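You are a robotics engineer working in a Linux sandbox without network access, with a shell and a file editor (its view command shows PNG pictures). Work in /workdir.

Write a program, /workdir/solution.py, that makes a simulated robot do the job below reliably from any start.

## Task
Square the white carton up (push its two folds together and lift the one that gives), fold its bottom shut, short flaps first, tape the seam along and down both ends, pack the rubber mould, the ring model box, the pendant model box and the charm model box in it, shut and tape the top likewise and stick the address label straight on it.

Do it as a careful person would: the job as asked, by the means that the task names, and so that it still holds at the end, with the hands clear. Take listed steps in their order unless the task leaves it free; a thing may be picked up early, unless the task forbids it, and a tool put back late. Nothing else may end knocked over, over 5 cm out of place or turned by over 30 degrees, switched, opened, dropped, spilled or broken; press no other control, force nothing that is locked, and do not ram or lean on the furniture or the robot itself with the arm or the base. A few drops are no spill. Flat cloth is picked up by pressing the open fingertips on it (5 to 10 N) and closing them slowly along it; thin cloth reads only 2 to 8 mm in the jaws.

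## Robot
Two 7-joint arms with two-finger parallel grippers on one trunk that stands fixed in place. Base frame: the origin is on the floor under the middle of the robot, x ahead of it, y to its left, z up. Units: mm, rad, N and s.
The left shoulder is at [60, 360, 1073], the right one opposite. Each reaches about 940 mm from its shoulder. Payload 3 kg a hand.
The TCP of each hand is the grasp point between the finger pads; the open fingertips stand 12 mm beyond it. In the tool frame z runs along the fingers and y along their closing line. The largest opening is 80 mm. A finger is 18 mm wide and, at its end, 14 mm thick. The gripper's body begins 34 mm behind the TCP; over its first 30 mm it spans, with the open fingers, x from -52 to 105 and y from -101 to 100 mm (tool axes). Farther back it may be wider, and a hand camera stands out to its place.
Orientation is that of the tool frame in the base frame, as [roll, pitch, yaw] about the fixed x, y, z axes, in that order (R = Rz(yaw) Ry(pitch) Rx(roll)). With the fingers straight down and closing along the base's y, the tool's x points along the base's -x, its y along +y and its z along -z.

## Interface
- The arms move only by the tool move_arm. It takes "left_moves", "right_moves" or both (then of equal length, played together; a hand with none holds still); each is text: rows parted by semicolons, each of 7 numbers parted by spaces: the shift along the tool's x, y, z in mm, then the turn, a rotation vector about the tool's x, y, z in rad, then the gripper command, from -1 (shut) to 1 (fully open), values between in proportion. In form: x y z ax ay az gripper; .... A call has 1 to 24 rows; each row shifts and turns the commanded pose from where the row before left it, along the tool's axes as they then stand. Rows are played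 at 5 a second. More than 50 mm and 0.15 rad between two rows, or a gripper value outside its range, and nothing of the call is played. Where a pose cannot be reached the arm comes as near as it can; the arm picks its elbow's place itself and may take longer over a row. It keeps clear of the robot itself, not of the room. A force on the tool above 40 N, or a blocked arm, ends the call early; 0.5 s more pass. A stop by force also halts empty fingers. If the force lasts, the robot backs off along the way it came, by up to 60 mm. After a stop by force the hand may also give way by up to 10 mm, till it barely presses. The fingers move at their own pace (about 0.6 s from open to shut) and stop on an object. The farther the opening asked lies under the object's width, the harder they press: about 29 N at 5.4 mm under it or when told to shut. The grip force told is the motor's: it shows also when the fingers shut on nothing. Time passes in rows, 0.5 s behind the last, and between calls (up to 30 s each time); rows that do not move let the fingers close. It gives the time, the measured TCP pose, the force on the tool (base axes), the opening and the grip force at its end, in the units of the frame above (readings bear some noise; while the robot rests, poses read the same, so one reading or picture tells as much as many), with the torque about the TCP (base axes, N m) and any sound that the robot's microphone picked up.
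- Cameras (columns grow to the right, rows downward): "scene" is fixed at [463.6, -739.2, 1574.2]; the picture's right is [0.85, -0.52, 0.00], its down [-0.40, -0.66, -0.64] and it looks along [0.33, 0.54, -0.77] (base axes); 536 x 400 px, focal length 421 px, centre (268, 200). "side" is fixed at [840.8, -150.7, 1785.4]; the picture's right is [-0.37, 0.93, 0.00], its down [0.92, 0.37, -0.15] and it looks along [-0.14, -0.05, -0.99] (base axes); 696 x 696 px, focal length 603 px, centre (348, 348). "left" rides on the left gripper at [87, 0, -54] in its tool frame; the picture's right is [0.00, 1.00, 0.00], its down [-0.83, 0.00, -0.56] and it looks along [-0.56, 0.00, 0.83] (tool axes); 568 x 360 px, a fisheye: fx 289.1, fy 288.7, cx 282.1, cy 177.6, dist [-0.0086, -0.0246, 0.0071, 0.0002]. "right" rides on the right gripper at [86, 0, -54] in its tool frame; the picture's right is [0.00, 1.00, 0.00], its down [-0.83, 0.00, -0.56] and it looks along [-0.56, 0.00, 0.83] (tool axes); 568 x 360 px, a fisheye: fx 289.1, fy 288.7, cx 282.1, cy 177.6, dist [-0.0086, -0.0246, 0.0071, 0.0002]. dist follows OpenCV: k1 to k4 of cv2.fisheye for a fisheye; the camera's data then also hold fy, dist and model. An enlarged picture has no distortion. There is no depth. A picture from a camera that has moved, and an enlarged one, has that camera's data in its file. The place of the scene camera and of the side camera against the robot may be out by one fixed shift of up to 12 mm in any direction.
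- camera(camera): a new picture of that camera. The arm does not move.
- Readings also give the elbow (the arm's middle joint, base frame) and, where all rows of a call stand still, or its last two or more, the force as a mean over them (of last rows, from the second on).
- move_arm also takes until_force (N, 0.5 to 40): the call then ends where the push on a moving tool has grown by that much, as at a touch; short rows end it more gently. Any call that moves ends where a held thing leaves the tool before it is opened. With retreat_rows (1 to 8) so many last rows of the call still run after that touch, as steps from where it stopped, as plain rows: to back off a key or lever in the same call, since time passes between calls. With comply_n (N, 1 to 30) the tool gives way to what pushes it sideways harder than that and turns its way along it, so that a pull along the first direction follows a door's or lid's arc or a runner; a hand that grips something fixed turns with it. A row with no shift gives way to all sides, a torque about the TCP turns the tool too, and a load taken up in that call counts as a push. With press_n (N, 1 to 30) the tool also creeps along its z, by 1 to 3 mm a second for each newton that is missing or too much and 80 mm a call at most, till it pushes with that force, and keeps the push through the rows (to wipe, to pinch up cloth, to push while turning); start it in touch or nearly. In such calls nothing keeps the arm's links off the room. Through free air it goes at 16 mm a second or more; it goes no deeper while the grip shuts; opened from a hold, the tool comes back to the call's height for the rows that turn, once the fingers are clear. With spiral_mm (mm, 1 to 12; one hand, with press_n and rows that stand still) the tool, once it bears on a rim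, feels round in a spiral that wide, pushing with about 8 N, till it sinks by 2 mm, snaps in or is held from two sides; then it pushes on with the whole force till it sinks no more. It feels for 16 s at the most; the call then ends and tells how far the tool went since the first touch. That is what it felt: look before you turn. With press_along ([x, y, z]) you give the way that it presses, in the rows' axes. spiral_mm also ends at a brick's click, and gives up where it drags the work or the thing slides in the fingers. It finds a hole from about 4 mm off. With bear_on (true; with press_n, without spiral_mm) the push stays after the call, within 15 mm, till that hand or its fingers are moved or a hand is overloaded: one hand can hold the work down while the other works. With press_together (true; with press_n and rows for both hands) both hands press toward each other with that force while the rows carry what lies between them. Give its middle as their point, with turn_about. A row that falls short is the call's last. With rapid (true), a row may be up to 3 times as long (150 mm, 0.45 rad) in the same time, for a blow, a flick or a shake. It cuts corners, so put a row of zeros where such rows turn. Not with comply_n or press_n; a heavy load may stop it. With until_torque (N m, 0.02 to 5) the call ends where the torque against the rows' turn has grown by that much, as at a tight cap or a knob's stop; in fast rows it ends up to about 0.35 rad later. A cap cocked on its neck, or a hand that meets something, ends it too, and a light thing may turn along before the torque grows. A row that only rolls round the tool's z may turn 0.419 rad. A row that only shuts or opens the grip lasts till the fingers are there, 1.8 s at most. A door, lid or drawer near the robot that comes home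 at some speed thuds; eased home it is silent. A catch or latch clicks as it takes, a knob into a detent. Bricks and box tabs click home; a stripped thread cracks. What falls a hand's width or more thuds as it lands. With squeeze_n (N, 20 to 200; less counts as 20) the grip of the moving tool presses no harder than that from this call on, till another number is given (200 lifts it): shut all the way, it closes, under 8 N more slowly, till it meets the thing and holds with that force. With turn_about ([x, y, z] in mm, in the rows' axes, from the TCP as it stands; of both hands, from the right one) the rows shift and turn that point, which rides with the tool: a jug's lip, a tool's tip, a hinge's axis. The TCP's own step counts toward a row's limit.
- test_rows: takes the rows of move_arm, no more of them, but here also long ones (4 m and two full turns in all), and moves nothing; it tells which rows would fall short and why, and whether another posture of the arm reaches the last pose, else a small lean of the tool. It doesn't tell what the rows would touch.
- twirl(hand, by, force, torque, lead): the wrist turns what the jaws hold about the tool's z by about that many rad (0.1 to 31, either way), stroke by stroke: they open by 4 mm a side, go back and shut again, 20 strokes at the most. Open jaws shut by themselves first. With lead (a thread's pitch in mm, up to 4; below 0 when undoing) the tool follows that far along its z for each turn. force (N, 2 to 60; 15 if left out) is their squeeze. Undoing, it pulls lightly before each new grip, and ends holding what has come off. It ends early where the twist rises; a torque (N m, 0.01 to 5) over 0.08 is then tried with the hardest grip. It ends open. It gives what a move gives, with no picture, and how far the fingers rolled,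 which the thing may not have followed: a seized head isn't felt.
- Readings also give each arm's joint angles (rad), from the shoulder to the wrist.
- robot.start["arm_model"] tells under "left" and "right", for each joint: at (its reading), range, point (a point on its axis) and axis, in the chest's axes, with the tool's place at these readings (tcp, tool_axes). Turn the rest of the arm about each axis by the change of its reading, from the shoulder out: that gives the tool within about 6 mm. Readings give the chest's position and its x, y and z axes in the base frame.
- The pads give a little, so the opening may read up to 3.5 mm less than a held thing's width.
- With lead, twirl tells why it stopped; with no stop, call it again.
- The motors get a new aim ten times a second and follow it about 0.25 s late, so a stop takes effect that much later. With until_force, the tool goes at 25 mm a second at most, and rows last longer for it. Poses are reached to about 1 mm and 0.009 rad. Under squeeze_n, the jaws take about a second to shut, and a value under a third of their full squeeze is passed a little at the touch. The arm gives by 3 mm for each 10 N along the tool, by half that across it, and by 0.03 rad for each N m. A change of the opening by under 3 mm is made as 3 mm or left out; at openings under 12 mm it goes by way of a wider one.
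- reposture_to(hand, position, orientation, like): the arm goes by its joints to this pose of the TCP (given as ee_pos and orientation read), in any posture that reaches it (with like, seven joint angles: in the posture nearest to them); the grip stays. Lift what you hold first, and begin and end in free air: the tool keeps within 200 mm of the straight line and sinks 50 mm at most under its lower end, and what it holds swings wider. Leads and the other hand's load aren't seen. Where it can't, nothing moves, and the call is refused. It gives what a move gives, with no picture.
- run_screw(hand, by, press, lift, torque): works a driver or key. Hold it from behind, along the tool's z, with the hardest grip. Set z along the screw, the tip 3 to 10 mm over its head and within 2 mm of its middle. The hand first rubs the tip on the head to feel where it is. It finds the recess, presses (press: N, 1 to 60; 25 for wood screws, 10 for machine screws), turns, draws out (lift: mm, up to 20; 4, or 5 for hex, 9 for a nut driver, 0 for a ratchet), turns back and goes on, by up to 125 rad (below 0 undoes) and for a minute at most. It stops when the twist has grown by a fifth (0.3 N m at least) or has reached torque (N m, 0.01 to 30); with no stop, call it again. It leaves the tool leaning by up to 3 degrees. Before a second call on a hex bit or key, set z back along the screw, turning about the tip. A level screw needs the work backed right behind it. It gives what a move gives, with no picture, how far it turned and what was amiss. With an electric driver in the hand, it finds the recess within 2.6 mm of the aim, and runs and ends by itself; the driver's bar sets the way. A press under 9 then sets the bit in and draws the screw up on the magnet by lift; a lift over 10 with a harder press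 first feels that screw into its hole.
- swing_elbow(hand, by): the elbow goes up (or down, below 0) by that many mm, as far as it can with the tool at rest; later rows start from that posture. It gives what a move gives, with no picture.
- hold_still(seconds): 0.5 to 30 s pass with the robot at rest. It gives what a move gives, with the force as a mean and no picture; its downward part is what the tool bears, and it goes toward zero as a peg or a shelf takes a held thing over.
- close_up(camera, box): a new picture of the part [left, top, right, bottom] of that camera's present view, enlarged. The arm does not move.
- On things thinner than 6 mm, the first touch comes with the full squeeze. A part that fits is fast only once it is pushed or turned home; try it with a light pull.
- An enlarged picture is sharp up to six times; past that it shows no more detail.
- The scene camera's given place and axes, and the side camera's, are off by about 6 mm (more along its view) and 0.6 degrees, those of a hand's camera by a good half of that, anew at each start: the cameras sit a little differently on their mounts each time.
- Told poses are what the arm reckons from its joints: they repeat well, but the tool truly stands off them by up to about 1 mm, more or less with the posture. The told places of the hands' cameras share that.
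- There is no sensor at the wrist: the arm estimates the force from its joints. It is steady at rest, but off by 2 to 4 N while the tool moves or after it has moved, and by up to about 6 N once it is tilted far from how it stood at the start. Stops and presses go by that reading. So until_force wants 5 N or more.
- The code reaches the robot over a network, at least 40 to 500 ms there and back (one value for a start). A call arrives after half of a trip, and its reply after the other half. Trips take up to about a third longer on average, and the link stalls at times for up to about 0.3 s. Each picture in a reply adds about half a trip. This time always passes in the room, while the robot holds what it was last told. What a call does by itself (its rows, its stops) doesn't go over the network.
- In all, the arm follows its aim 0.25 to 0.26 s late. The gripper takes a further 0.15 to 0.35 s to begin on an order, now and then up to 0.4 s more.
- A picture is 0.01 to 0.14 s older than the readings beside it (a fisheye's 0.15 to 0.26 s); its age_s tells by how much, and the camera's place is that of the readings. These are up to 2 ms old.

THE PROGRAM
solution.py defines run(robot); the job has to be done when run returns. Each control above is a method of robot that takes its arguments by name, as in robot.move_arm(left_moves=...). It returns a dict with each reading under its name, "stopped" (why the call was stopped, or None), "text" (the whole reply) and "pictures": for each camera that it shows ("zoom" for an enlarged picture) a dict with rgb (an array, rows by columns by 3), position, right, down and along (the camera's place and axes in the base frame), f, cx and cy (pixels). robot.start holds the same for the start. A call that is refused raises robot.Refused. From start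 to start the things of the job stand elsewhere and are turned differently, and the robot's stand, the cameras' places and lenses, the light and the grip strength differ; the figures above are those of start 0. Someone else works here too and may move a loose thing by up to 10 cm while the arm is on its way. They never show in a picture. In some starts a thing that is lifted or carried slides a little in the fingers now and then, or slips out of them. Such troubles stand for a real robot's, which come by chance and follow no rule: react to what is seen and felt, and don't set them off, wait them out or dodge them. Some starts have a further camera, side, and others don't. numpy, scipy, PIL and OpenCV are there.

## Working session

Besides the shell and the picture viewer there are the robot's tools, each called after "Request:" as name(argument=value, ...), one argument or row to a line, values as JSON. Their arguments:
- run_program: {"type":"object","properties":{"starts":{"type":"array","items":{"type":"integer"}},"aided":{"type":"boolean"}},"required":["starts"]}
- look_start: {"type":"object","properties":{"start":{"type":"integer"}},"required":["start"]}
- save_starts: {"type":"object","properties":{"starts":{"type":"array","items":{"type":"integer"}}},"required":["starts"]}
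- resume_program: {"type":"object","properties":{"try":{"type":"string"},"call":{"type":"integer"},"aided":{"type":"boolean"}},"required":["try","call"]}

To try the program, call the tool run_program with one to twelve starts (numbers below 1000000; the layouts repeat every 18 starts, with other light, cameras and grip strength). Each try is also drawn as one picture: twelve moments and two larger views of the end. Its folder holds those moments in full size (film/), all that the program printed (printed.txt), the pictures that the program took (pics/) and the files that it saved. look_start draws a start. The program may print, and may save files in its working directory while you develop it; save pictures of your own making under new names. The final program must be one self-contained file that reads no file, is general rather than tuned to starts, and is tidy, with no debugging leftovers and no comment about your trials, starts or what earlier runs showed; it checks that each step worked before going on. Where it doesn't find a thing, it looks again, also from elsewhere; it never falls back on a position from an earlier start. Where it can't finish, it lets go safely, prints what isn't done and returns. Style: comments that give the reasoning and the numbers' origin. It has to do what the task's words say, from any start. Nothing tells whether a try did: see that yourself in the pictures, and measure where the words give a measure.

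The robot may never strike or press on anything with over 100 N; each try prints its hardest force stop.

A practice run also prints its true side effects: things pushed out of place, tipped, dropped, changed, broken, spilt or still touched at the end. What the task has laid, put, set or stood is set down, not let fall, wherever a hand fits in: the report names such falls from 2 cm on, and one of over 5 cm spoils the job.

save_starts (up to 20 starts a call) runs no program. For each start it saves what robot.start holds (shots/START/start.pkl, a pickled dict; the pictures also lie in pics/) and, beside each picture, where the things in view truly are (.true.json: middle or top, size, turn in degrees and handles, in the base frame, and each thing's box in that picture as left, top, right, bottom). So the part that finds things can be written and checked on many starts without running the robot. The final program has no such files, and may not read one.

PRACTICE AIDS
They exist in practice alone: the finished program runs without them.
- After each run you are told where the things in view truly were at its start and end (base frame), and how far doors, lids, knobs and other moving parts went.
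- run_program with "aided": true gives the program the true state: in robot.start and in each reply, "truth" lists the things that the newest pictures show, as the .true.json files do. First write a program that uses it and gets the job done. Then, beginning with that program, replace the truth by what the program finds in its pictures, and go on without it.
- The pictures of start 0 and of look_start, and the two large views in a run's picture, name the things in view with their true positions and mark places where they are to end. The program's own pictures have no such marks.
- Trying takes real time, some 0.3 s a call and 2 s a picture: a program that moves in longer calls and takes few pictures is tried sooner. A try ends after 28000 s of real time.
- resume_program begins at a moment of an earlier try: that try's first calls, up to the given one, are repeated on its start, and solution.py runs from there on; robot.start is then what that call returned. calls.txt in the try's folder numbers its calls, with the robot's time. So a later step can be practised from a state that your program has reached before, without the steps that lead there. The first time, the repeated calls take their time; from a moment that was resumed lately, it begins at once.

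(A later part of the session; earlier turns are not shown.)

```bash
cd /workdir && cat src/d_paths.py; cat src/f_sites.py
```

```text
# ---------------------------------------------------------------- hand paths
# Each is given in the frame of the thing worked on, so that the same path serves to choose
# a place for the work and to do it. The squared carton's frame lies amid its walls, x along
# its length (away from the robot), y to the left, z up.

LENGTH, WIDTH, BOARD, FLAP = 210, 150, 3.5, 76      # inside; the wall creases are inside, too
LONG_CREASE, SHORT_CREASE = 48, 44.5                # the flaps' creases, from the walls' middle
RIM = LONG_CREASE + FLAP                            # the edge of an upright long flap
LID = LONG_CREASE + BOARD / 2                       # the outside of a shut end
OUTER = vec(LENGTH / 2 + BOARD, WIDTH / 2 + BOARD)  # the outside of the walls
FLAT = LENGTH + WIDTH + 1                           # fold to fold, as delivered
FOLDED = 30                                         # a flap that rests farther in has been folded
TIP = 12                                            # fingertips beyond the TCP
SIDE = {"left": 1, "right": -1}


def fingertips(point, toward, tilt):
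    """A leaning hand whose lowest fingertip edge (the tips are 18 wide) is at a height."""
    return Pose(point + 9 * abs(sin(tilt)) * Z, lean(toward, tilt)).back(TIP)


def before(grasp):
    """Short of a grasp, where the hand's camera sees the whole thing; a raised camera needs less distance."""
    return grasp + (45 - 95 * max(grasp.R[2, 0], 0)) * grasp.R[:, 0] * (1, 1, 0) + 100 * Z


def dragging(height):
    """Ways to bear on the middle of the flat or shut carton. Only upright pads grip card."""
    return [fingertips(height * Z, toward, 0) for toward in (Y, X, -Y, -X)]


def pinching(upper):
    """Ways to take the open carton by a long flap that is still upright, 15 mm below its edge."""
    return [Pose(vec(0, (2 - k) * (OUTER[1] - BOARD / 2), LONG_CREASE)
                 + (FLAP - 15) * vec(0, (k - 2) * sin(upper[k]), cos(upper[k])), lean(toward, 0))
            for toward in (X, -X) for k in (3, 1) if upper[k] < FOLDED]


SLIDE = 80      # the carton slides along as it opens, which leaves both hands room at its ends
OPENING = (0, 2, 8, 8.3, 8.6, 9, 10, 12, 14, 16, 20, *range(24, 91, 6))


def squaring(hand, angle):
    """A hand on its fold of the carton opened by an angle (frame: under the flat carton's middle).

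    The right fingers lean, so that the fold rides on them and can turn. The squeeze of
    10 mm (20 N) makes the carton open rather than lift, and is eased once it has. From
    54 degrees on the wall bears on the block on the left hand's back instead; that hand
    rises a little faster than the wall, which would else wedge under it.
    """
    squeeze = np.interp(angle, [0, 2, 8, 9, 16, 40, 66, 90], [0, 3, 3, 10, 10, 3, 5, 3]) * X
    fold = (np.interp(angle, [20, 72], [0, SLIDE]) - FLAT / 2) * X
    wall = X * cos(angle) + Z * sin(angle)
    proud = BOARD * sin(angle) * X
    if hand == "right":
        foot = vec(LENGTH + 7, 0, np.interp(angle, [0, 2, 20, 60], [15, 10, 10, 13]))
        return Pose(fold + foot + WIDTH * wall + proud - squeeze, lean(-X, -15))
    R = lean(X, np.clip((angle - 50) / 4, 0, 10))
    if angle < 54:
        return Pose(fold + vec(-9, 0, np.interp(angle, [36, 42, 48], [15, 16, 20])) + squeeze, R)
    return Pose(fold + 8 * Z + 66 * wall - proud + squeeze - R @ vec(-46, 0, -38), R)


def beside_fold(hand, height):
    return squaring(hand, 0) + vec(-12 * SIDE[hand], 0, height)


LYING = Pose(vec(SLIDE + (LENGTH - FLAT) / 2, 0, OUTER[1]), turn(X, 90))    # where squaring leaves it


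def locking():
    """The left hand folds in the near short flap of the lying carton.

    The hand is nearly level, with the upper long flap between palm and camera, and turns
    toward the opening so that the palm stays off the wall's edge. The push of 4 N could swing
    the light carton round, so the fingertip also drags it down onto the bench.
    """
    path = []
    for angle in range(-20, 111, 10):
        R = turn(X, -90) @ lean(-turn(Z, np.clip(angle / 2, 15, 47)) @ X, -82)
        corner = vec(-OUTER[0], 25 - angle / 10, SHORT_CREASE) + 48 * vec(sin(angle), 0, cos(angle))
        path.append(Pose(corner - R @ vec(0, -14, TIP), R))
    return [path[0].back(15) + 170 * Y, path[0].back(15)] + path


def rolled(carton, axis, angle, shape):
    """A carton's pose turned about a level axis through it, and resting on the bench again."""
    turned = Pose(carton.p, turn(axis, angle) @ carton.R)
    return turned + ((carton @ shape)[..., 2].min() - (turned @ shape)[..., 2].min()) * Z


def rolling(hand, carton, axis, angle, shape, grasp):
    """One of two level hands that take the carton between them and roll its top away.

    axis points to the left hand, grasp is that hand's point on the carton. The cameras start
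    underneath, as only then the wrists have half a turn to go. The hands rock on their
    fingertips by 6 degrees to keep camera and wrist off the bench. 4.5 mm of squeeze a
    side make 9 N. Gives approach, carry and retreat.
    """
    inward, point = -SIDE[hand] * axis, carton.R @ grasp
    point = point - (point @ axis) * (axis + inward)
    grip = carton.inverse() @ Pose(carton.p + point, axes(inward, np.cross(Z, inward)))

    def hold(roll, lift, gap):
        rocked = grip @ Pose(0 * Z, turn(Y, 6 * cos(roll)))
        return (rolled(carton, axis, roll, shape) @ rocked).back(TIP) + (lift * Z - gap * inward)

    return ([hold(0, 130, 45), hold(0, 0, 25), hold(0, 0, -4.5)],
            [hold(roll, 14, -4.5) for roll in range(0, angle + 1, 10)] + [hold(angle, 1, -4.5)],
            [hold(angle, 1, 25), hold(angle, 130, 45)])


def creasing(end, start=0):
    """The right hand folds a short flap (end: 1 far, -1 near) in from some angle to past level.

    Pushed on its face, a flap would slide the light carton away; so the pads bear on its
    edge and drag that round. The right long flap stands between palm and camera, and the
    camera's stalk over it limits the depth.
    """
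    def at(angle, above):
        crease = vec(end * (OUTER[0] - BOARD / 2), -32, SHORT_CREASE)
        return fingertips(crease + FLAP * vec(-end * sin(angle), 0, cos(angle)) + above * Z, Y, -8)

    arc = [at(a, np.interp(a, [0, 50], [-6, -2])) for a in np.linspace(start, 103, 24)]
    return [at(start, 125 - FLAP * cos(start)), at(start, 8)] + arc + [at(90, 125)]


def spreading(hand):
    """A hand hooks its fingers over the long flap on its side and bends it out; it stays at about 6 degrees."""
    inward = -SIDE[hand] * Y
    R = lean(inward, 45)
    return [Pose((FLAP * sin(angle) - WIDTH / 2) * inward + (LONG_CREASE + FLAP * cos(angle) + above) * Z
                 - R @ vec(9, 0, -2), R)
            for angle, above in ((-30, 100), (11, 30), (11, 0), (0, 0), (-11, 0), (-22, 0))]


def holding_short_flaps(gap=0):
    """The open right hand keeps both short flaps down, leaving the left long flap room.

    It comes down astride the gap between their edges, and follows the higher edge inward.
    """
    return [fingertips(vec(x * gap, y, SHORT_CREASE + z), Y, -8)
            for x, y, z in ((0, -32, 190), (1, -32, 95), (1, -34, 48), (-1.5, -38, 20), (-2, -42, -14))]


def folding(hand, start=0):
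    """A hand drags the edge of the long flap on its side round by the ends of its pads.

    It presses by 7 mm, which makes 12 N. The left hand leans far, to leave the right one room;
    it nudges the carton by 5 mm, so that the edge is sure to lie amid its pads. Once the flap
    lies flat against the fingertips, their lower rim takes over. Gives approach, both halves
    of the fold, and the way back as the flap springs up.
    """
    inward, (tilt, nudge) = -SIDE[hand] * Y, (45, 5) if hand == "left" else (20, 1)

    def flap(angle):
        return Z * cos(angle) + inward * sin(angle)

    def at(angle, beyond, short=0):
        crease = LONG_CREASE * Z + (nudge - short - OUTER[1] + BOARD / 2) * inward
        rolled_on = np.interp(angle, [45, 90], [0, 1]) * Z - 9 * (flap(max(angle, 90 - tilt)) - flap(90 - tilt))
        return Pose(crease + (FLAP + 1 + beyond) * flap(angle) + rolled_on, lean(inward, tilt)).back(TIP + 1)

    return ([at(-30, 125), at(start, 40, 20), at(start, 0, 4 * nudge), at(start, 0)],
            [at(a, -7) for a in np.linspace(start, 40, 10)], [at(a, -7) for a in range(45, 96, 5)],
            [at(a, -7) for a in range(90, 39, -10)] + [at(30, 45), at(-30, 125)])


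def holding_long_flaps():
    """The left hand keeps both long flaps down at the near end, a pad on each."""
    return [fingertips(vec(-60, 0, LID + z), X, 12) for z in (115, 70, -6)]


def steadying():
    """The left hand gives way to the tape gun, then bears on the lid beside the seam."""
    return [fingertips(vec(-70, 0, LID + 70), X, 18), fingertips(vec(-60, 170, LID + 80), turn(Z, -40) @ X, 30)] + [
        fingertips(vec(-20, y, LID + z), -Y, 30) for y, z in ((130, 70), (55, 30), (55, 3))]


# The tape gun's frame lies at its roller, x from handle to nose, y toward the blade.
# The hand takes the handle as near the roller as it goes. A weak grip would let the nose sink,
# so the hand leans till its camera lies over the handle's end and stops that.
GUN_GRIP = Pose(vec(-184, 33, -3), lean(X, 14))
ROLLER = 12


def gun_at(x, z, swing, twist=0):
    """The hand with the roller over the seam, the nose down, then swung toward the near end.

    A twist turns the hand on by itself, which presses the roller that way as a spring would.
    """
    nose = -Z * cos(swing) - X * sin(swing)
    hand = Pose(vec(x, 0, LID + z), np.column_stack([nose, np.cross(-Y, nose), -Y])) @ GUN_GRIP
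    return Pose(hand.p, turn(Y, twist) @ hand.R)


def taping(onward):
    """The gun's way in parts: to the far wall, up it, onto the lid, along the seam in two
    stretches, round the near corner, down the near wall, the cut, and away.

    On the far wall the gun pries weak jaws apart, and only a growing twist keeps up the 4 N
    that the tape needs. At the corners the roller eases off, lest it catch on the edges. For
    the cut the gun swings back on its roller till the blade meets the wall. The hand comes back
    by 540 mm in all, nearly its whole reach, so between the stretches the carton may slide onward.
    """
    wall = OUTER[0] + ROLLER
    return [[gun_at(*k) + (i > 3) * onward * X for k in part] for i, part in enumerate((
        ((wall + 20, 105, 10), (wall + 20, 30, 10), (wall + 12, -60, 10)),
        ((wall, -60, 10, 4), (wall, -6, 10, 13)),
        ((wall, -5, 10), (wall - 2, 12, 16), (105, 20, 24), (100, 10, 24), (88, 9, 20)),
        ((40, 9, 15),),
        ((40, 9, 15), (-20, 9, 0), (-100, 9, -15)),
        ((-108, 10, -18), (-117, 8, -42), (-wall, 0, -62), (-wall - 1, -10, -70)),
        ((5 - wall, -58, -70),),
        [(deeper - wall, -58, swing) for deeper, swing in ((4, -45), (4, -41), (4, -38), (4, -35), (2, -33))],
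        ((-wall - 25, -58, -35), (-wall - 25, 70, -20))))]


def tipping():
    """Ways to take a gun that stands on edge by the top of its roll, and tip it past its balance at 28 degrees."""
    return [[Pose(29 * Y, turn(X, -angle)) @ Pose(vec(117, -29, 100), lean(toward, tilt)) for angle in range(0, 46, 5)]
            for tilt in (0, 20, -20) for toward in (X, -X)]


def overturning(gun, goal):
    """Ways to turn back a gun that lies upside down, and lay it at a goal (base frame).

    It swivels in a light grip on the end of its handle, 292 mm from its nose. So the hand raises it
    till it hangs, turns round, leans to swing the nose out, and lays it down nose first.
    """
    def way(toward, swing):
        yield gun @ Pose(vec(-50, 0, 29), lean(toward, 0))
        for share in np.linspace(0, 1, 4):
            middle = (1 - share) * (gun @ vec(80, 0, 350)) + share * (goal @ vec(80, 0, 350))
            yield Pose(middle, lean(turn(Z, gun.yaw + share * swing) @ toward, 0))
        for pitch in range(90, -1, -10):
            end = vec(242, 0, 30 * (pitch > 80)) + turn(Y, pitch) @ vec(-292, 0, 29)
            yield goal @ Pose(end, turn(Y, -min(pitch, 45)) @ lean(-toward, 0))

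    return [list(way(toward, (goal.yaw - gun.yaw + 180) % 360 - back)) for toward in (-X, X) for back in (0, 360)]


def hauling(gun, up, shift):
    """Ways to draw the gun over the bench by its nearer end (base frame; up: 1 on its side, 0 on edge,
    -1 upside down). Leaning by 25 degrees, the hand reaches 70 mm farther and still clears the bench."""
    end = min(gun @ vec(-40, 0, 38), gun @ vec(222, -26 * up, 38), key=lambda p: p[0])
    grasps = [Pose(end, turn(Y, -tilt) @ lean(gun.R @ toward, 0)) for tilt in (0, 15, 25) for toward in (X, -X)]
    return [[grasp, grasp + (shift + 3 * Z)] for grasp in grasps]


# The hand fits into the carton only at its middle, palm along it, and leaning so far that the
# camera tucks in under the wrist. Then it is 146 mm wide, with the TCP 21 mm from a long wall.
# Any deeper than DEEPEST the wrist would wedge against the other long flap.
STOOP, INSET, DEEPEST = 32, 21, -4
FLOOR = BOARD / 2 - LONG_CREASE


def holds(size, to_pack):
    """The ways to take one of the goods, the roomiest for the jaws first.

    To pack it, the leaning hand takes it by its very top, so that it will clear the wall by
    5 mm. The flat mould is held so that it dips, as it would else not reach the floor.
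    Just to move it, the hand may turn a little from what is near, and lean till camera or block
    nears the bench. A thing on edge is best taken leaning so far that the hand can lay it flat.
    """
    ways = [(toward, abs(size @ toward) / 2) for toward in (X, -X, Y, -Y)]
    if to_pack:
        dip = 16 if size[2] < 25 else 2
        inset = INSET - 5 - size[2] * sin(dip)
        return [Pose((half - inset) * toward + (size + 3) * Z, lean(toward, STOOP - dip)) for toward, half in ways]
    righting = [Pose((4 - half) * toward + (size - 12) * Z, lean(toward, 35)) for toward, half in ways[2:]]
    return (righting if on_edge(size) else []) + [
        Pose(k * (half - 12) * toward + (size - 5 + abs(tilt) / 10) * Z, lean(turn(Z, askew) @ toward, tilt))
        for pair, askew in ((ways[:2], 0), (ways[2:], 0), (ways[:2], 15), (ways[:2], -15))
        for tilt in (0, -15, 15, -30, 25, -42) for k in (0, -1, 1) for toward, half in pair]


def on_edge(size):
    return size[2] > size[1]


def laid_flat(size, grasp):
    """A grasp on a thing on edge, in the frame of that thing as it will lie with the hand's side up."""
    up = -np.sign(grasp.R[1, 2]) * Y
    return Pose((size[2] * Z - size[1] * up) / 2, axes(up, X if size[2] > size[0] else Z)).inverse() @ grasp


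def packing(side, height, aside=0):
    """The hand goes down along a long wall (1: left, -1: right) to a height over the floor.

    It sidesteps, so that load, camera and block each pass the flaps' edges with room to spare.
    For the block it also stoops 6 degrees more, which makes it 7 mm narrower.
    """
    way = ((-7, 90, 0), (-7, 45, 0), (-7, 17, 0), (5, 11, 0), (5, -2, 0), (-4, -45, 6), (-4, -71, 6),
           (-3, -85, 0), (-3, max(FLOOR + height, DEEPEST) - RIM, 0))
    return [Pose(vec(0, side * (WIDTH / 2 - INSET + y + aside), RIM + z), lean(side * Y, STOOP + more))
            for y, z, more in way]


def holding_label(slope, above, ahead=0):
    """The left hand with the label's free end (label's frame; x away from that end).

    The first 38 mm stay straight in the jaws, sloping down to where the label bends.
    """
    R = axes(X * cos(slope) - Z * sin(slope), X * sin(slope) + Z * cos(slope))
    return Pose(vec(ahead - 19, 0, above), R).back(31)


def peeling():
    """The left hand goes round the label's free end and lifts it off; any flatter, its wrist might not reach."""
    return [holding_label(42, *k) for k in ((0, -25), (0, 0), (40, 0), (150, -30))]


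def labelling():
    """The label's drooping end lands first and stays put while the rest comes down on the lid.
    Gives that way, and the way on which the jaws then slip off the glue."""
    return [[holding_label(*k) for k in part] for part in (
        ((30, 140, 15), (30, 70, 15), (30, 50, 15), (33, 35, 6), (38, 20, 0), (45, 4, -3)),
        ((45, 9, -18), (45, 11, -40)))]


def dabbing(x, tilt=0):
    """The right hand comes down onto the label; leaning, it leaves the left one room."""
    return [fingertips(vec(x + (z - 4) * sin(tilt), 0, z), -X, tilt) for z in (90, 4)]


# ---------------------------------------------------------------- choosing where to work

OPEN, SHUT = np.zeros(4), np.full(4, 90.0)
# The two rolls. Their grasps are high enough for the cameras, which reach down by 100 mm.
STANDING_UP = (-X, 90, carton_shape(OPEN, OPEN), vec(-OUTER[0], 52, 10))
TURNING_OVER = (Y, 180, carton_shape(OPEN, SHUT), vec(0, OUTER[1], -10))
HANDLE = GUN_GRIP + vec(228.5, -33, 29)         # the hand on the lying gun
GUN_LOAD = filled(HANDLE.inverse() @ THINGS["gun"].bulk)
LABEL = spot(4, 34, LID)        # beside the seam, as the leaflet shows; laying it draws it back by 4 mm
OFFERED = spot(0, 0, 75)        # the label on its feeder
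PEELING_ROOM = boxes((-235, -30, -50, 50, 30, 110))     # before the feeder, where the palm comes low
PEERING = viewpoint(vec(OUTER[0] + 95, -35, LID + 215), 160, 25)    # the right hand looks at the far wall
FIXED = ["leaflet", "feeder", "gun"]


def sparse(path):
    """A path without the poses that lie close behind another."""
    kept = path[:1]
    for pose in path[1:]:
        if max(pose.gap(kept[-1]) / (30, 0.15)) > 1 or pose is path[-1]:
            kept.append(pose)
    return subdivide([kept], 60, 0.25)[0]


class Work:
    """What the hands do with the carton in one place: paths in its frame, the hardest first.

    yaws and depths are the headings and the span of x worth trying. During the first path
    the other hand is at the poses beside. swept are balls for what moves besides the hands.
    berth is the room that the goods have to leave round it all.
    """

    def __init__(self, yaws, paths, depths=(0, 800), beside=(), swept=(), berth=4, onward=0):
        self.yaws, self.depths, self.beside, self.berth, self.onward = yaws, depths, room_for(beside), berth, onward
        self.paths = [(hand, sparse(path)) for hand, path in paths]
        swept = [carried(*stacked(path), HAND_BALLS) for _, path in self.paths] + list(swept)
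        balls = np.vstack([each.reshape(-1, 4) for each in swept])
        self.balls = balls[np.unique(np.round(balls / 20), axis=0, return_index=True)[1]]


def helping_to_tape(onward):
    hold = holding_long_flaps()
    return hold + [pose + onward * X for pose in hold[-1:] + steadying()]


def sealing(onward):
    gun = sum(taping(onward), [])
    return Work(range(-32, 17, 4),
                [("right", gun), ("left", helping_to_tape(onward)),
                 ("right", creasing(1) + creasing(-1) + holding_short_flaps())]
                + [(hand, sum(folding(hand)[:3], [])) for hand in HANDS],
                (580 - onward, 740 - onward), holding_long_flaps(),
                [carried(*stacked(sparse(gun)), GUN_LOAD)]
                + [filled(carton_shape(OPEN, SHUT) + x * X) for x in range(0, onward + 1, 20)], onward=onward)


def tumbling(carton, axis, angle, shape, _):
    """What a carton sweeps as it is rolled."""
    return [filled(rolled(carton, axis, roll, shape) @ shape) for roll in range(0, angle + 1, 15)]


ERECTING = Work(
    range(-120, -69, 6),
    [(hand, sum(rolling(hand, LYING, *STANDING_UP), [])) for hand in HANDS] + [("left", LYING @ locking())]
    + [(hand, [beside_fold(hand, 0)] + [squaring(hand, a) for a in OPENING]) for hand in HANDS],
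    swept=tumbling(LYING, *STANDING_UP))
SEALING = [sealing(onward) for onward in (0, 40, 80, 140, 200)]
FLIPPING = Work(
    range(-36, 25, 6),
    [(hand, sum(rolling(hand, spot(0, 0, 0), *TURNING_OVER), [])) for hand in HANDS] + [("right", [PEERING])],
    swept=tumbling(spot(0, 0, 0), *TURNING_OVER))
FILLING = Work(range(-48, -11, 6), [("right", packing(side, 0)) for side in (-1, 1)], berth=70)
ADDRESSING = Work(
    range(-96, 1, 12),
    [("right", LABEL @ dabbing(40, 30)), ("left", LABEL @ sum(labelling(), [])),
     ("right", LABEL @ (dabbing(48) + dabbing(-48))), ("right", [PEERING])], beside=LABEL @ labelling()[1])


class Planner:
    """Chooses places for the carton that leave the arms ease and the other things alone."""

    def __init__(self, rig, eyes):
        self.rig, self.eyes = rig, eyes

    def gaps(self, poses, balls, names):
        """For balls carried to each of several upright poses, the gap to each of some things."""
        gaps, (p, R) = [np.full(len(poses), 1e3)], stacked(poses)
        room = dict(self.rig.room, peeling=self.eyes.places["feeder"] @ PEELING_ROOM)
        for shape in [room[name] for name in names if name in room]:
            low = (poses[0] @ balls[:, :3])[:, 2] - balls[:, 3] < shape[..., 2].max() + 25
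            gaps.append(np.concatenate([clearance(carried(p[i:i + 50], R[i:i + 50], balls[low]), shape)
                                        for i in range(0, len(p), 50)]))
        return np.array(gaps)

    def footing(self, poses):
        """How far the middle two thirds of the carton's outline keep from the bench's edge."""
        return carried(*stacked(poses), filled(brick(170, 100, 1)))[..., 0].min(1) - self.eyes.front

    def ease(self, sites, shape, work, ease, least):
        """Cuts a guess of the ease at some sites down to that of the arms; 0 where it is under least."""
        for k, (hand, path) in enumerate(work.paths):
            hopeful = np.flatnonzero(ease > least)
            if len(hopeful):
                ease[hopeful] = np.minimum(ease[hopeful], self.rig.arms[hand].postures(
                    [sites[i] @ path for i in hopeful], self.rig.obstacles("carton", *GOODS), 24,
                    work=path[0].inverse() @ [*shape, *(() if k else work.beside)])[1])
        return np.where(ease > least, ease, 0)

    def site(self, start, shape, works, stuck):
        """The best of some ways to do a piece of work, and the best pose for it.

        25 mm of room count as much as 0.25 of ease; more is no use. Each of the goods in the
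        way would have to be moved first, and so would the carton; that counts against a site.
        """
        best, score = None, -np.inf
        for work in works:
            sites = [start] + [spot(x, y, start.p[2], yaw) for y in range(-460, 41, 20) for yaw in work.yaws
                               for x in np.arange(max(self.eyes.front + 70, work.depths[0]), work.depths[1], 15)]
            balls = np.vstack([filled(shape), work.balls])
            room = np.vstack([self.gaps(sites, balls, FIXED), self.gaps(sites, balls, stuck) - work.berth,
                              self.gaps(sites, filled(shape), ["peeling"] if work is ADDRESSING else []),
                              self.footing(sites) - 10]).min(0).clip(None, 25) / 100
            cost = 0.04 * (self.gaps(sites, balls, GOODS) < work.berth).sum(0) + np.array(
                [0.04 * (site is not start) + start.gap(site) @ (1e-4, 1e-2) for site in sites])
            order = np.argsort(cost - room)
            for batch in np.array_split(order, len(order) // 100 + 1):
                least = np.maximum(score + 0.01 + cost[batch], 0)
                ease = self.ease([sites[i] for i in batch], shape, work, room[batch], least)
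                if ease.any():
                    i = np.where(ease > 0, ease - cost[batch], -np.inf).argmax()
                    best, score = (work, sites[batch[i]]), ease[i] - cost[batch[i]]
        if not best:
            raise Trouble("the bench has no place with room and reach for the next step")
        return best

    def slide(self, start, goal, shape, stuck):
        """A way for the carton over the bench, straight or by way of one other pose."""
        balls, ways = filled(shape), []
        spread = np.linspace(0, 1, 80)[:, None] * np.random.default_rng(0).normal(size=(80, 3))
        for x, y, yaw in spread * (80, 80, 30):
            way = subdivide([[start, start.toward(goal, 0.5) @ spot(x, y, 0, yaw), goal]], 25, 0.14)[0]
            room = self.gaps(way[1:], balls, FIXED + stuck).min()
            hit = (self.gaps(way[1:], balls, GOODS).min(1) < 4).sum()
            ways.append((min(room, self.footing(way).min(), 15) - 8 * hit - 0.2 * len(way), way))
        return max(ways, key=lambda each: each[0])[1]
```

```bash
cd /workdir && for d in runs/118_start*; do echo "== $d"; ls $d | grep -E "^v" | tr '\n' ' '; echo; done; sed -n 1,200p dev/dbg.py
```

```text
== runs/118_start1
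v01_fail.pkl v01_fail.png v02_fail.pkl v02_fail.png v03_fail.pkl v03_fail.png 
== runs/118_start12
v01_fail.pkl v01_fail.png v02_g.pkl v02_g.png v03_g.pkl v03_g.png v04_g.pkl v04_g.png v05_g.pkl v05_g.png v06_fail.pkl v06_fail.png v07_g.pkl v07_g.png v08_g.pkl v08_g.png v09_fail.pkl v09_fail.png 
== runs/118_start15
v01_fail.pkl v01_fail.png v02_fail.pkl v02_fail.png v03_g.pkl v03_g.png v04_fail.pkl v04_fail.png 
== runs/118_start16
v01_fail.pkl v01_fail.png v02_g.pkl v02_g.png v03_g.pkl v03_g.png v04_res.pkl v04_res.png v05_fail.pkl v05_fail.png v06_fail.pkl v06_fail.png v07_fail.pkl v07_fail.png 
== runs/118_start5
v01_fail.pkl v01_fail.png v02_fail.pkl v02_fail.png v03_fail.pkl v03_fail.png 
== runs/118_start9
v01_fail.pkl v01_fail.png v02_res.pkl v02_res.png v03_fail.pkl v03_fail.png v04_fail.pkl v04_fail.png v05_fail.pkl v05_fail.png 
# ---- development hooks (never part of the final program)
import builtins, pickle, time, traceback
np.set_printoptions(suppress=True,linewidth=200,precision=2)
def print(*a):
    with open('log.txt','a') as f: builtins.print(*a,file=f)
DBG={'n':0,'truth':{},'hop':False}
_note=Rig.note
def note(s,r):
    _note(s,r)
    if r.get('heard'): print('   heard',r['heard'])
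    if r['stopped'] and 'as was asked' not in r['stopped']: print('   STOP',r['stopped'][:150])
    for k,v in r.items():
        if 'out of reach' in k: print('   !',k,v)
Rig.note=note
_hop=Rig.hop
def hop(s,h,q):
    was=s.joints(h); t=s.reading['time']; d=np.abs(q-s.joints(h)).max(); ok=_hop(s,h,q); e=np.abs(q-s.joints(h)).max()
    if not ok or e>0.3 or DBG['hop'] or s.reading['time']-t>6: print('   hop',h,ok,'d%.2f err %.2f %.1fs'%(d,e,s.reading['time']-t),q,was,s.reading['text'][:s.reading['text'].find('time')][:200] if s.reading['time']-t>6 else '')
    return ok
Rig.hop=hop
_init=Rig.__init__
def init(s,robot):
    if 'arm_model' not in robot.start:
        r=robot.hold_still(seconds=0.5); pics=robot.start.get('pictures'); robot.start.update(r); robot.start.update(ARM); robot.start['pictures']=pics
    _init(s,robot); DBG['rig']=s
    for h in HANDS:
        if s.reading[h+'_finger_force']>15: s.jaws[h]=0
Rig.__init__=init
def st(tag,hs=HANDS):
    s=DBG['rig']; print(tag,'t=%.0f'%s.reading['time'],' | '.join('%s p%s F%s o%.1f'%(h[0],s.pose(h).p.round(1),s.force(h),s.opening(h)) for h in hs))
def tr(tag='',more=(),T=None):
    T={t['name']:t for t in (T or DBG['rig'].reading.get('truth') or [])}; DBG['truth'].update(T); o=[]
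    for n,t in sorted(T.items()):
        if 'now' in t and 'carton' in n:
            if abs(t['now'])>.5 and 'back wall' not in n and not ('right wall' in n and 'white carton left wall' in T): o.append(''.join(w[0] for w in n.replace('back','K').split()[2:])+'=%g'%(round(t['now'],1 if 'wall' in n else 0)+0))
        elif n=='white carton' or any(m in n for m in more): o.append('%s %s y%s t%s'%(n.split()[-1 if n=='white carton' else 0],[int(x) for x in t.get('centre',t.get('top'))],t['yaw'],t.get('tilt')))
    print('  T',tag,' '.join(o)); return DBG['truth']
def dproj(c,P):
    d=np.asarray(P,float)-c['position']; x,y,z=d@c['right'],d@c['down'],d@c['along']
    if c.get('model')=='fisheye':
        r=np.hypot(x,y)+1e-9; t=np.arctan2(r,z)
        return np.stack([c['cx']+c['f']*t*x/r,c['cy']+c['fy']*t*y/r],-1)
    return np.stack([c['cx']+c['f']*x/z,c['cy']+c['f']*y/z],-1)
def snap(cam,name=None,P=None,rad=220,more=()):
    robot=DBG['rig'].robot; r=robot.camera(camera=cam); p=r['pictures'][cam]; T=r.get('truth')
    if P is not None:
        uv=dproj(p,P); k=rad/norm(P-p['position'])*p['f']; H,W=p['rgb'].shape[:2]
        try: p=robot.close_up(camera=cam,box=[int(max(0,uv[0]-k)),int(max(0,uv[1]-k)),int(min(W,uv[0]+k)),int(min(H,uv[1]+k))])['pictures']['zoom']
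        except Exception as e: print('zoom',e)
    if name:
        im=p['rgb'][:,:,::-1]; DBG['n']+=1; name='v%02d_%s'%(DBG['n'],name)
        cv2.imwrite(name+'.png',im[::-1,::-1] if cam in HANDS else im); pickle.dump(dict(p,poses={h:(DBG['rig'].pose(h).p,DBG['rig'].pose(h).R) for h in HANDS},truth=T),open(name+'.pkl','wb'))
    return tr(name or '',more,T) if T else None
def campose(pos,target,right):
    al=unit(target-pos); r=unit(right-al*(right@al)); R=np.column_stack([r,np.cross(al,r),al])@np.array([[0,1,0],[-0.828,0,-0.561],[-0.561,0,0.828]])
    R=Rotation.from_matrix(R).as_matrix(); return Pose(pos-R@[86.5,0,-54],R)
def truecarton(up):
    T=DBG['truth']; c=vec(*T['white carton']['centre']); a=T['white carton']['yaw']; u=turn(Z,a)@X; w=np.cross(Z,u)*-up
    th=[t['now'] for n,t in T.items() if n.endswith(('left wall','right wall'))]; th=th[0] if th else 90
    m=c+76.75*(u*cos(th)+w*sin(th)); return spot(m[0],m[1],740,wrap(a+30,180)-30)
CONSTS=[OPEN,SHUT,ERECTING,FLIPPING,FILLING,ADDRESSING,*SEALING]
def plain(o):
    if isinstance(o,Pose): return ('@P',o.p,o.R)
    if isinstance(o,Thing): return ('@G',(o.colour,o.shape,o.bulk,o.detail),0)
    for i,w in enumerate(CONSTS):
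        if o is w: return ('@C',i,0)
    if isinstance(o,tuple): return ('@T',[plain(v) for v in o],0)
    if isinstance(o,dict): return {k:plain(v) for k,v in o.items()}
    if isinstance(o,list): return [plain(v) for v in o]
    return o
def unplain(o):
    if isinstance(o,tuple) and len(o)==3 and isinstance(o[0],str) and o[0]=='@G': return Thing(*o[1])
    if isinstance(o,tuple) and len(o)==3 and isinstance(o[0],str) and o[0]=='@P': return Pose(o[1],o[2])
    if isinstance(o,tuple) and len(o)==3 and isinstance(o[0],str): return CONSTS[o[1]] if o[0]=='@C' else tuple(unplain(o[1]))
    if isinstance(o,dict): return {k:unplain(v) for k,v in o.items()}
    if isinstance(o,list): return [unplain(v) for v in o]
    return o
SKIP={'robot','arms','reading','rig','eyes','planner','steps'}
def parts(job): return dict(job=job,rig=job.rig,eyes=job.eyes)
class Counted:
    def __init__(s,robot,n): s._r=robot; s.n=n; s.start=robot.start; s.Refused=robot.Refused
    def __getattr__(s,k):
        f=getattr(s._r,k)
        def g(**a):
            r=f(**a); s.n+=1; return r
        return g
_site=Planner.site
def site(s,*a):
    t=time.time(); w,r=_site(s,*a); print('  site',r.p.round(),round(r.yaw),'same' if r is a[0] else '',w.onward,'%.0fs'%(time.time()-t)); return w,r
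Planner.site=site
_shoot=Eyes.shoot
def shoot(s,h):
    r=s.rig.robot; got={}
    class R:
        def camera(_,**k): got.update(r.camera(**k)); return got
    s.rig.robot=R()
    try: p=_shoot(s,h)
    finally: s.rig.robot=r
    T=got.get('truth') or []; DBG['truth'].update({t['name']:t for t in T}); DBG['last']=T
    for hand,(n,g) in DBG['job'].held.items():
        for t in T:
            if t['name'].endswith(n):
                b=THINGS[n].bulk.reshape(-1,3); print('  INHAND',n.split()[0],((s.rig.pose(hand)@g.inverse()).inverse()@vec(*t['centre'])-(b.min(0)+b.max(0))/2).round())
    if KEEP: pickle.dump(dict(got['pictures'][h],hand=h,truth=T,reading={k:v for k,v in s.rig.reading.items() if k not in('pictures','truth')},eyes=plain({k:v for k,v in vars(s).items() if k not in SKIP}),room=s.rig.room,load=s.rig.load),open('shot_%04d.pkl'%r.n,'wb'))
    return p
Eyes.shoot=shoot
_fit=fit; SH=[]
def fit(*a):
    r=_fit(*a); SH.append(int(100*r[1])); return r
_rec=Eyes.recognise
def recognise(s,n,*a,**k):
    SH.clear(); was=s.places.get(n); r=_rec(s,n,*a,**k); t=DBG['truth'].get({'carton':'white carton'}.get(n,n))
    if 'leaflet' in s.rig.room and len(a[0])<8 or r is None: print('  see',n.split()[0],'#%d'%s.rig.robot.n,r and '%s %.1f'%(r.p.round(1),r.yaw),'moved %.1f %.1f'%tuple(r.gap(was)*(1,57.3)) if r and was else '','q%d/%d'%(max(SH+[0]),len(SH)),*(('sk%.1f'%s.skew,s.upper.round(),truestate()) if n=='carton' and s.skew else ()),'true %s %s'%(t['centre'],t['yaw']) if t and n!='carton' else '')
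    return r
Eyes.recognise=recognise
KEEP=True; UNTIL=99
def after(job): pass
def run(robot):
    import base64,zlib
    ck=pickle.loads(zlib.decompress(base64.b64decode(CK))) if CK else dict(i=0,n=0,state={})
    robot=Counted(robot,ck['n'])
    try:
        job=Job(robot); DBG['job']=job
        for k,v in ck['state'].items(): vars(parts(job)[k]).update(unplain(v))
        for i,(name,step) in list(enumerate(job.steps))[ck['i']:UNTIL]:
            t=time.time(); print('==',i,name,'#%d'%robot.n,'t=%.0f'%job.rig.reading['time']); DBG['oops']=0
            if not job.attempt(step): job.leave_off(); print('GAVE UP',name); return
            pickle.dump(dict(i=i+1,n=robot.n,state={k:plain({a:b for a,b in vars(o).items() if a not in SKIP}) for k,o in parts(job).items()}),open('ck_%02d.pkl'%(i+1),'wb'))
        UNTIL<99 or job.leave_off(); after(job); print('DONE #%d'%robot.n,'t=%.0f'%job.rig.reading['time'])
    except Enough: print('ENOUGH')
    except Exception: print('#%d'%robot.n,''.join(l for l in traceback.format_exc().splitlines(True) if '^^' not in l and 'File' not in l)[-900:]); st('fail'); snap('scene','fail',DBG['job'].eyes.places['carton'].p if 'carton' in DBG['job'].eyes.places else None,350)

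def truestate():
    T={t['name']:t for t in DBG.get('last',[])}; W={n.split()[2]:t for n,t in T.items() if n.endswith(' wall')}
    if not T: return ''
    if 'white carton' in T: W['front']=T['white carton']
    c=[(vec(*W[a]['centre'])+W[b]['centre'])/2 for a,b in (('left','right'),('front','back')) if a in W and b in W]
    return 'TRUE %s y%s sk%s %s'%((np.mean(c,0).round(1) if c else None),T.get('white carton',{}).get('yaw'),[t['now'] for n,t in W.items() if n in('left','right')][:1],' '.join(''.join(w[0] for w in n.replace('back','K').split()[2:4])+str(round(t['now'])) for n,t in sorted(T.items()) if n.endswith('flap') and abs(t['now'])>.9))

def gr(tag):
    rig=DBG['rig']; c=DBG['job'].carton; f=lambda P:c.inverse()@P@GUN_GRIP.inverse(); a,m=f(rig.aim['right']),f(rig.pose('right'))
    print(tag,'aim',(a.p-LID*Z).round(),'dev',(m.p-a.p).round(1),'sw %.0f'%np.degrees(np.arctan2(-m.R[0,0],-m.R[2,0])),'F',(rig.force('right')@c.R).round(1),'o%.1f'%rig.opening('right'),'L',(rig.force('left')@c.R).round())

class Enough(BaseException): pass
OOPS=3
def oops():
    import sys
    job=DBG['job']; print('OOPS #%d'%job.rig.robot.n,sys.exc_info()[0].__name__,'/'.join('%s'%f.name for f in traceback.extract_tb(sys.exc_info()[2])[1:])); st('fail')
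    snap('scene','fail',job.eyes.places['carton'].p if 'carton' in job.eyes.places else None,350); DBG['oops']+=1
    if DBG['oops']>=OOPS: raise Enough

import sys
_move=Rig.move
def move(s,paths,*a,**k):
    r=_move(s,paths,*a,**k); f=sys._getframe(1); chain=[]
    while f: chain.append(f.f_code.co_name); f=f.f_back
    who=[c for c in chain if c not in('go','shift','move')]
    if 'grip' in who[:1] and 'pick' not in who[:2]: return r
    if 'draw_tape' in who and 'travel' not in who and list(paths)==['right']: gr(who[0])
    elif 'travel' not in who and 'hover' not in who: st('  .'+'<'.join(who[:1+(who[0] in('bear','touch','grip'))])+'!'*bool(r),list(paths))
    return r
Rig.move=move
_smooth=Job.smooth_label
def smooth(s):
    _smooth(s); g=s.carton@LABEL; print('  goal',g.p,g.yaw); snap('right','res',None,0,['address'])
Job.smooth_label=smooth
_aside=Job.set_aside
def aside(s,n,sw,hand_over=False): print('  aside',n,hand_over); return _aside(s,n,sw,hand_over)
Job.set_aside=aside
_taped=Eyes.taped
def taped(s,end,p):
    r=_taped(s,end,p); pts=np.linspace(vec(OUTER[0]*end,0,LID-4),vec(OUTER[0]*end,0,LID-96),47)+vec(0,-45,45)[:,None,None]*Y
    w=sample(p.shade,p.project(s.places['carton']@pts))@vec(0,1,-1)/1.5; print('  TAPED #%d'%s.rig.robot.n,end,r,''.join('#' if x>.35 else '.' for x in w[0]-w[1:].mean(0))); return r
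Eyes.taped=taped

_attempt=Job.attempt
def attempt(s,step):
    global print
    def pr(*a):
        _print(*a)
        if a[0]=='Trouble:': oops()
    print=pr
    try: return _attempt(s,step)
    finally: print=_print
_print=print; Job.attempt=attempt
```

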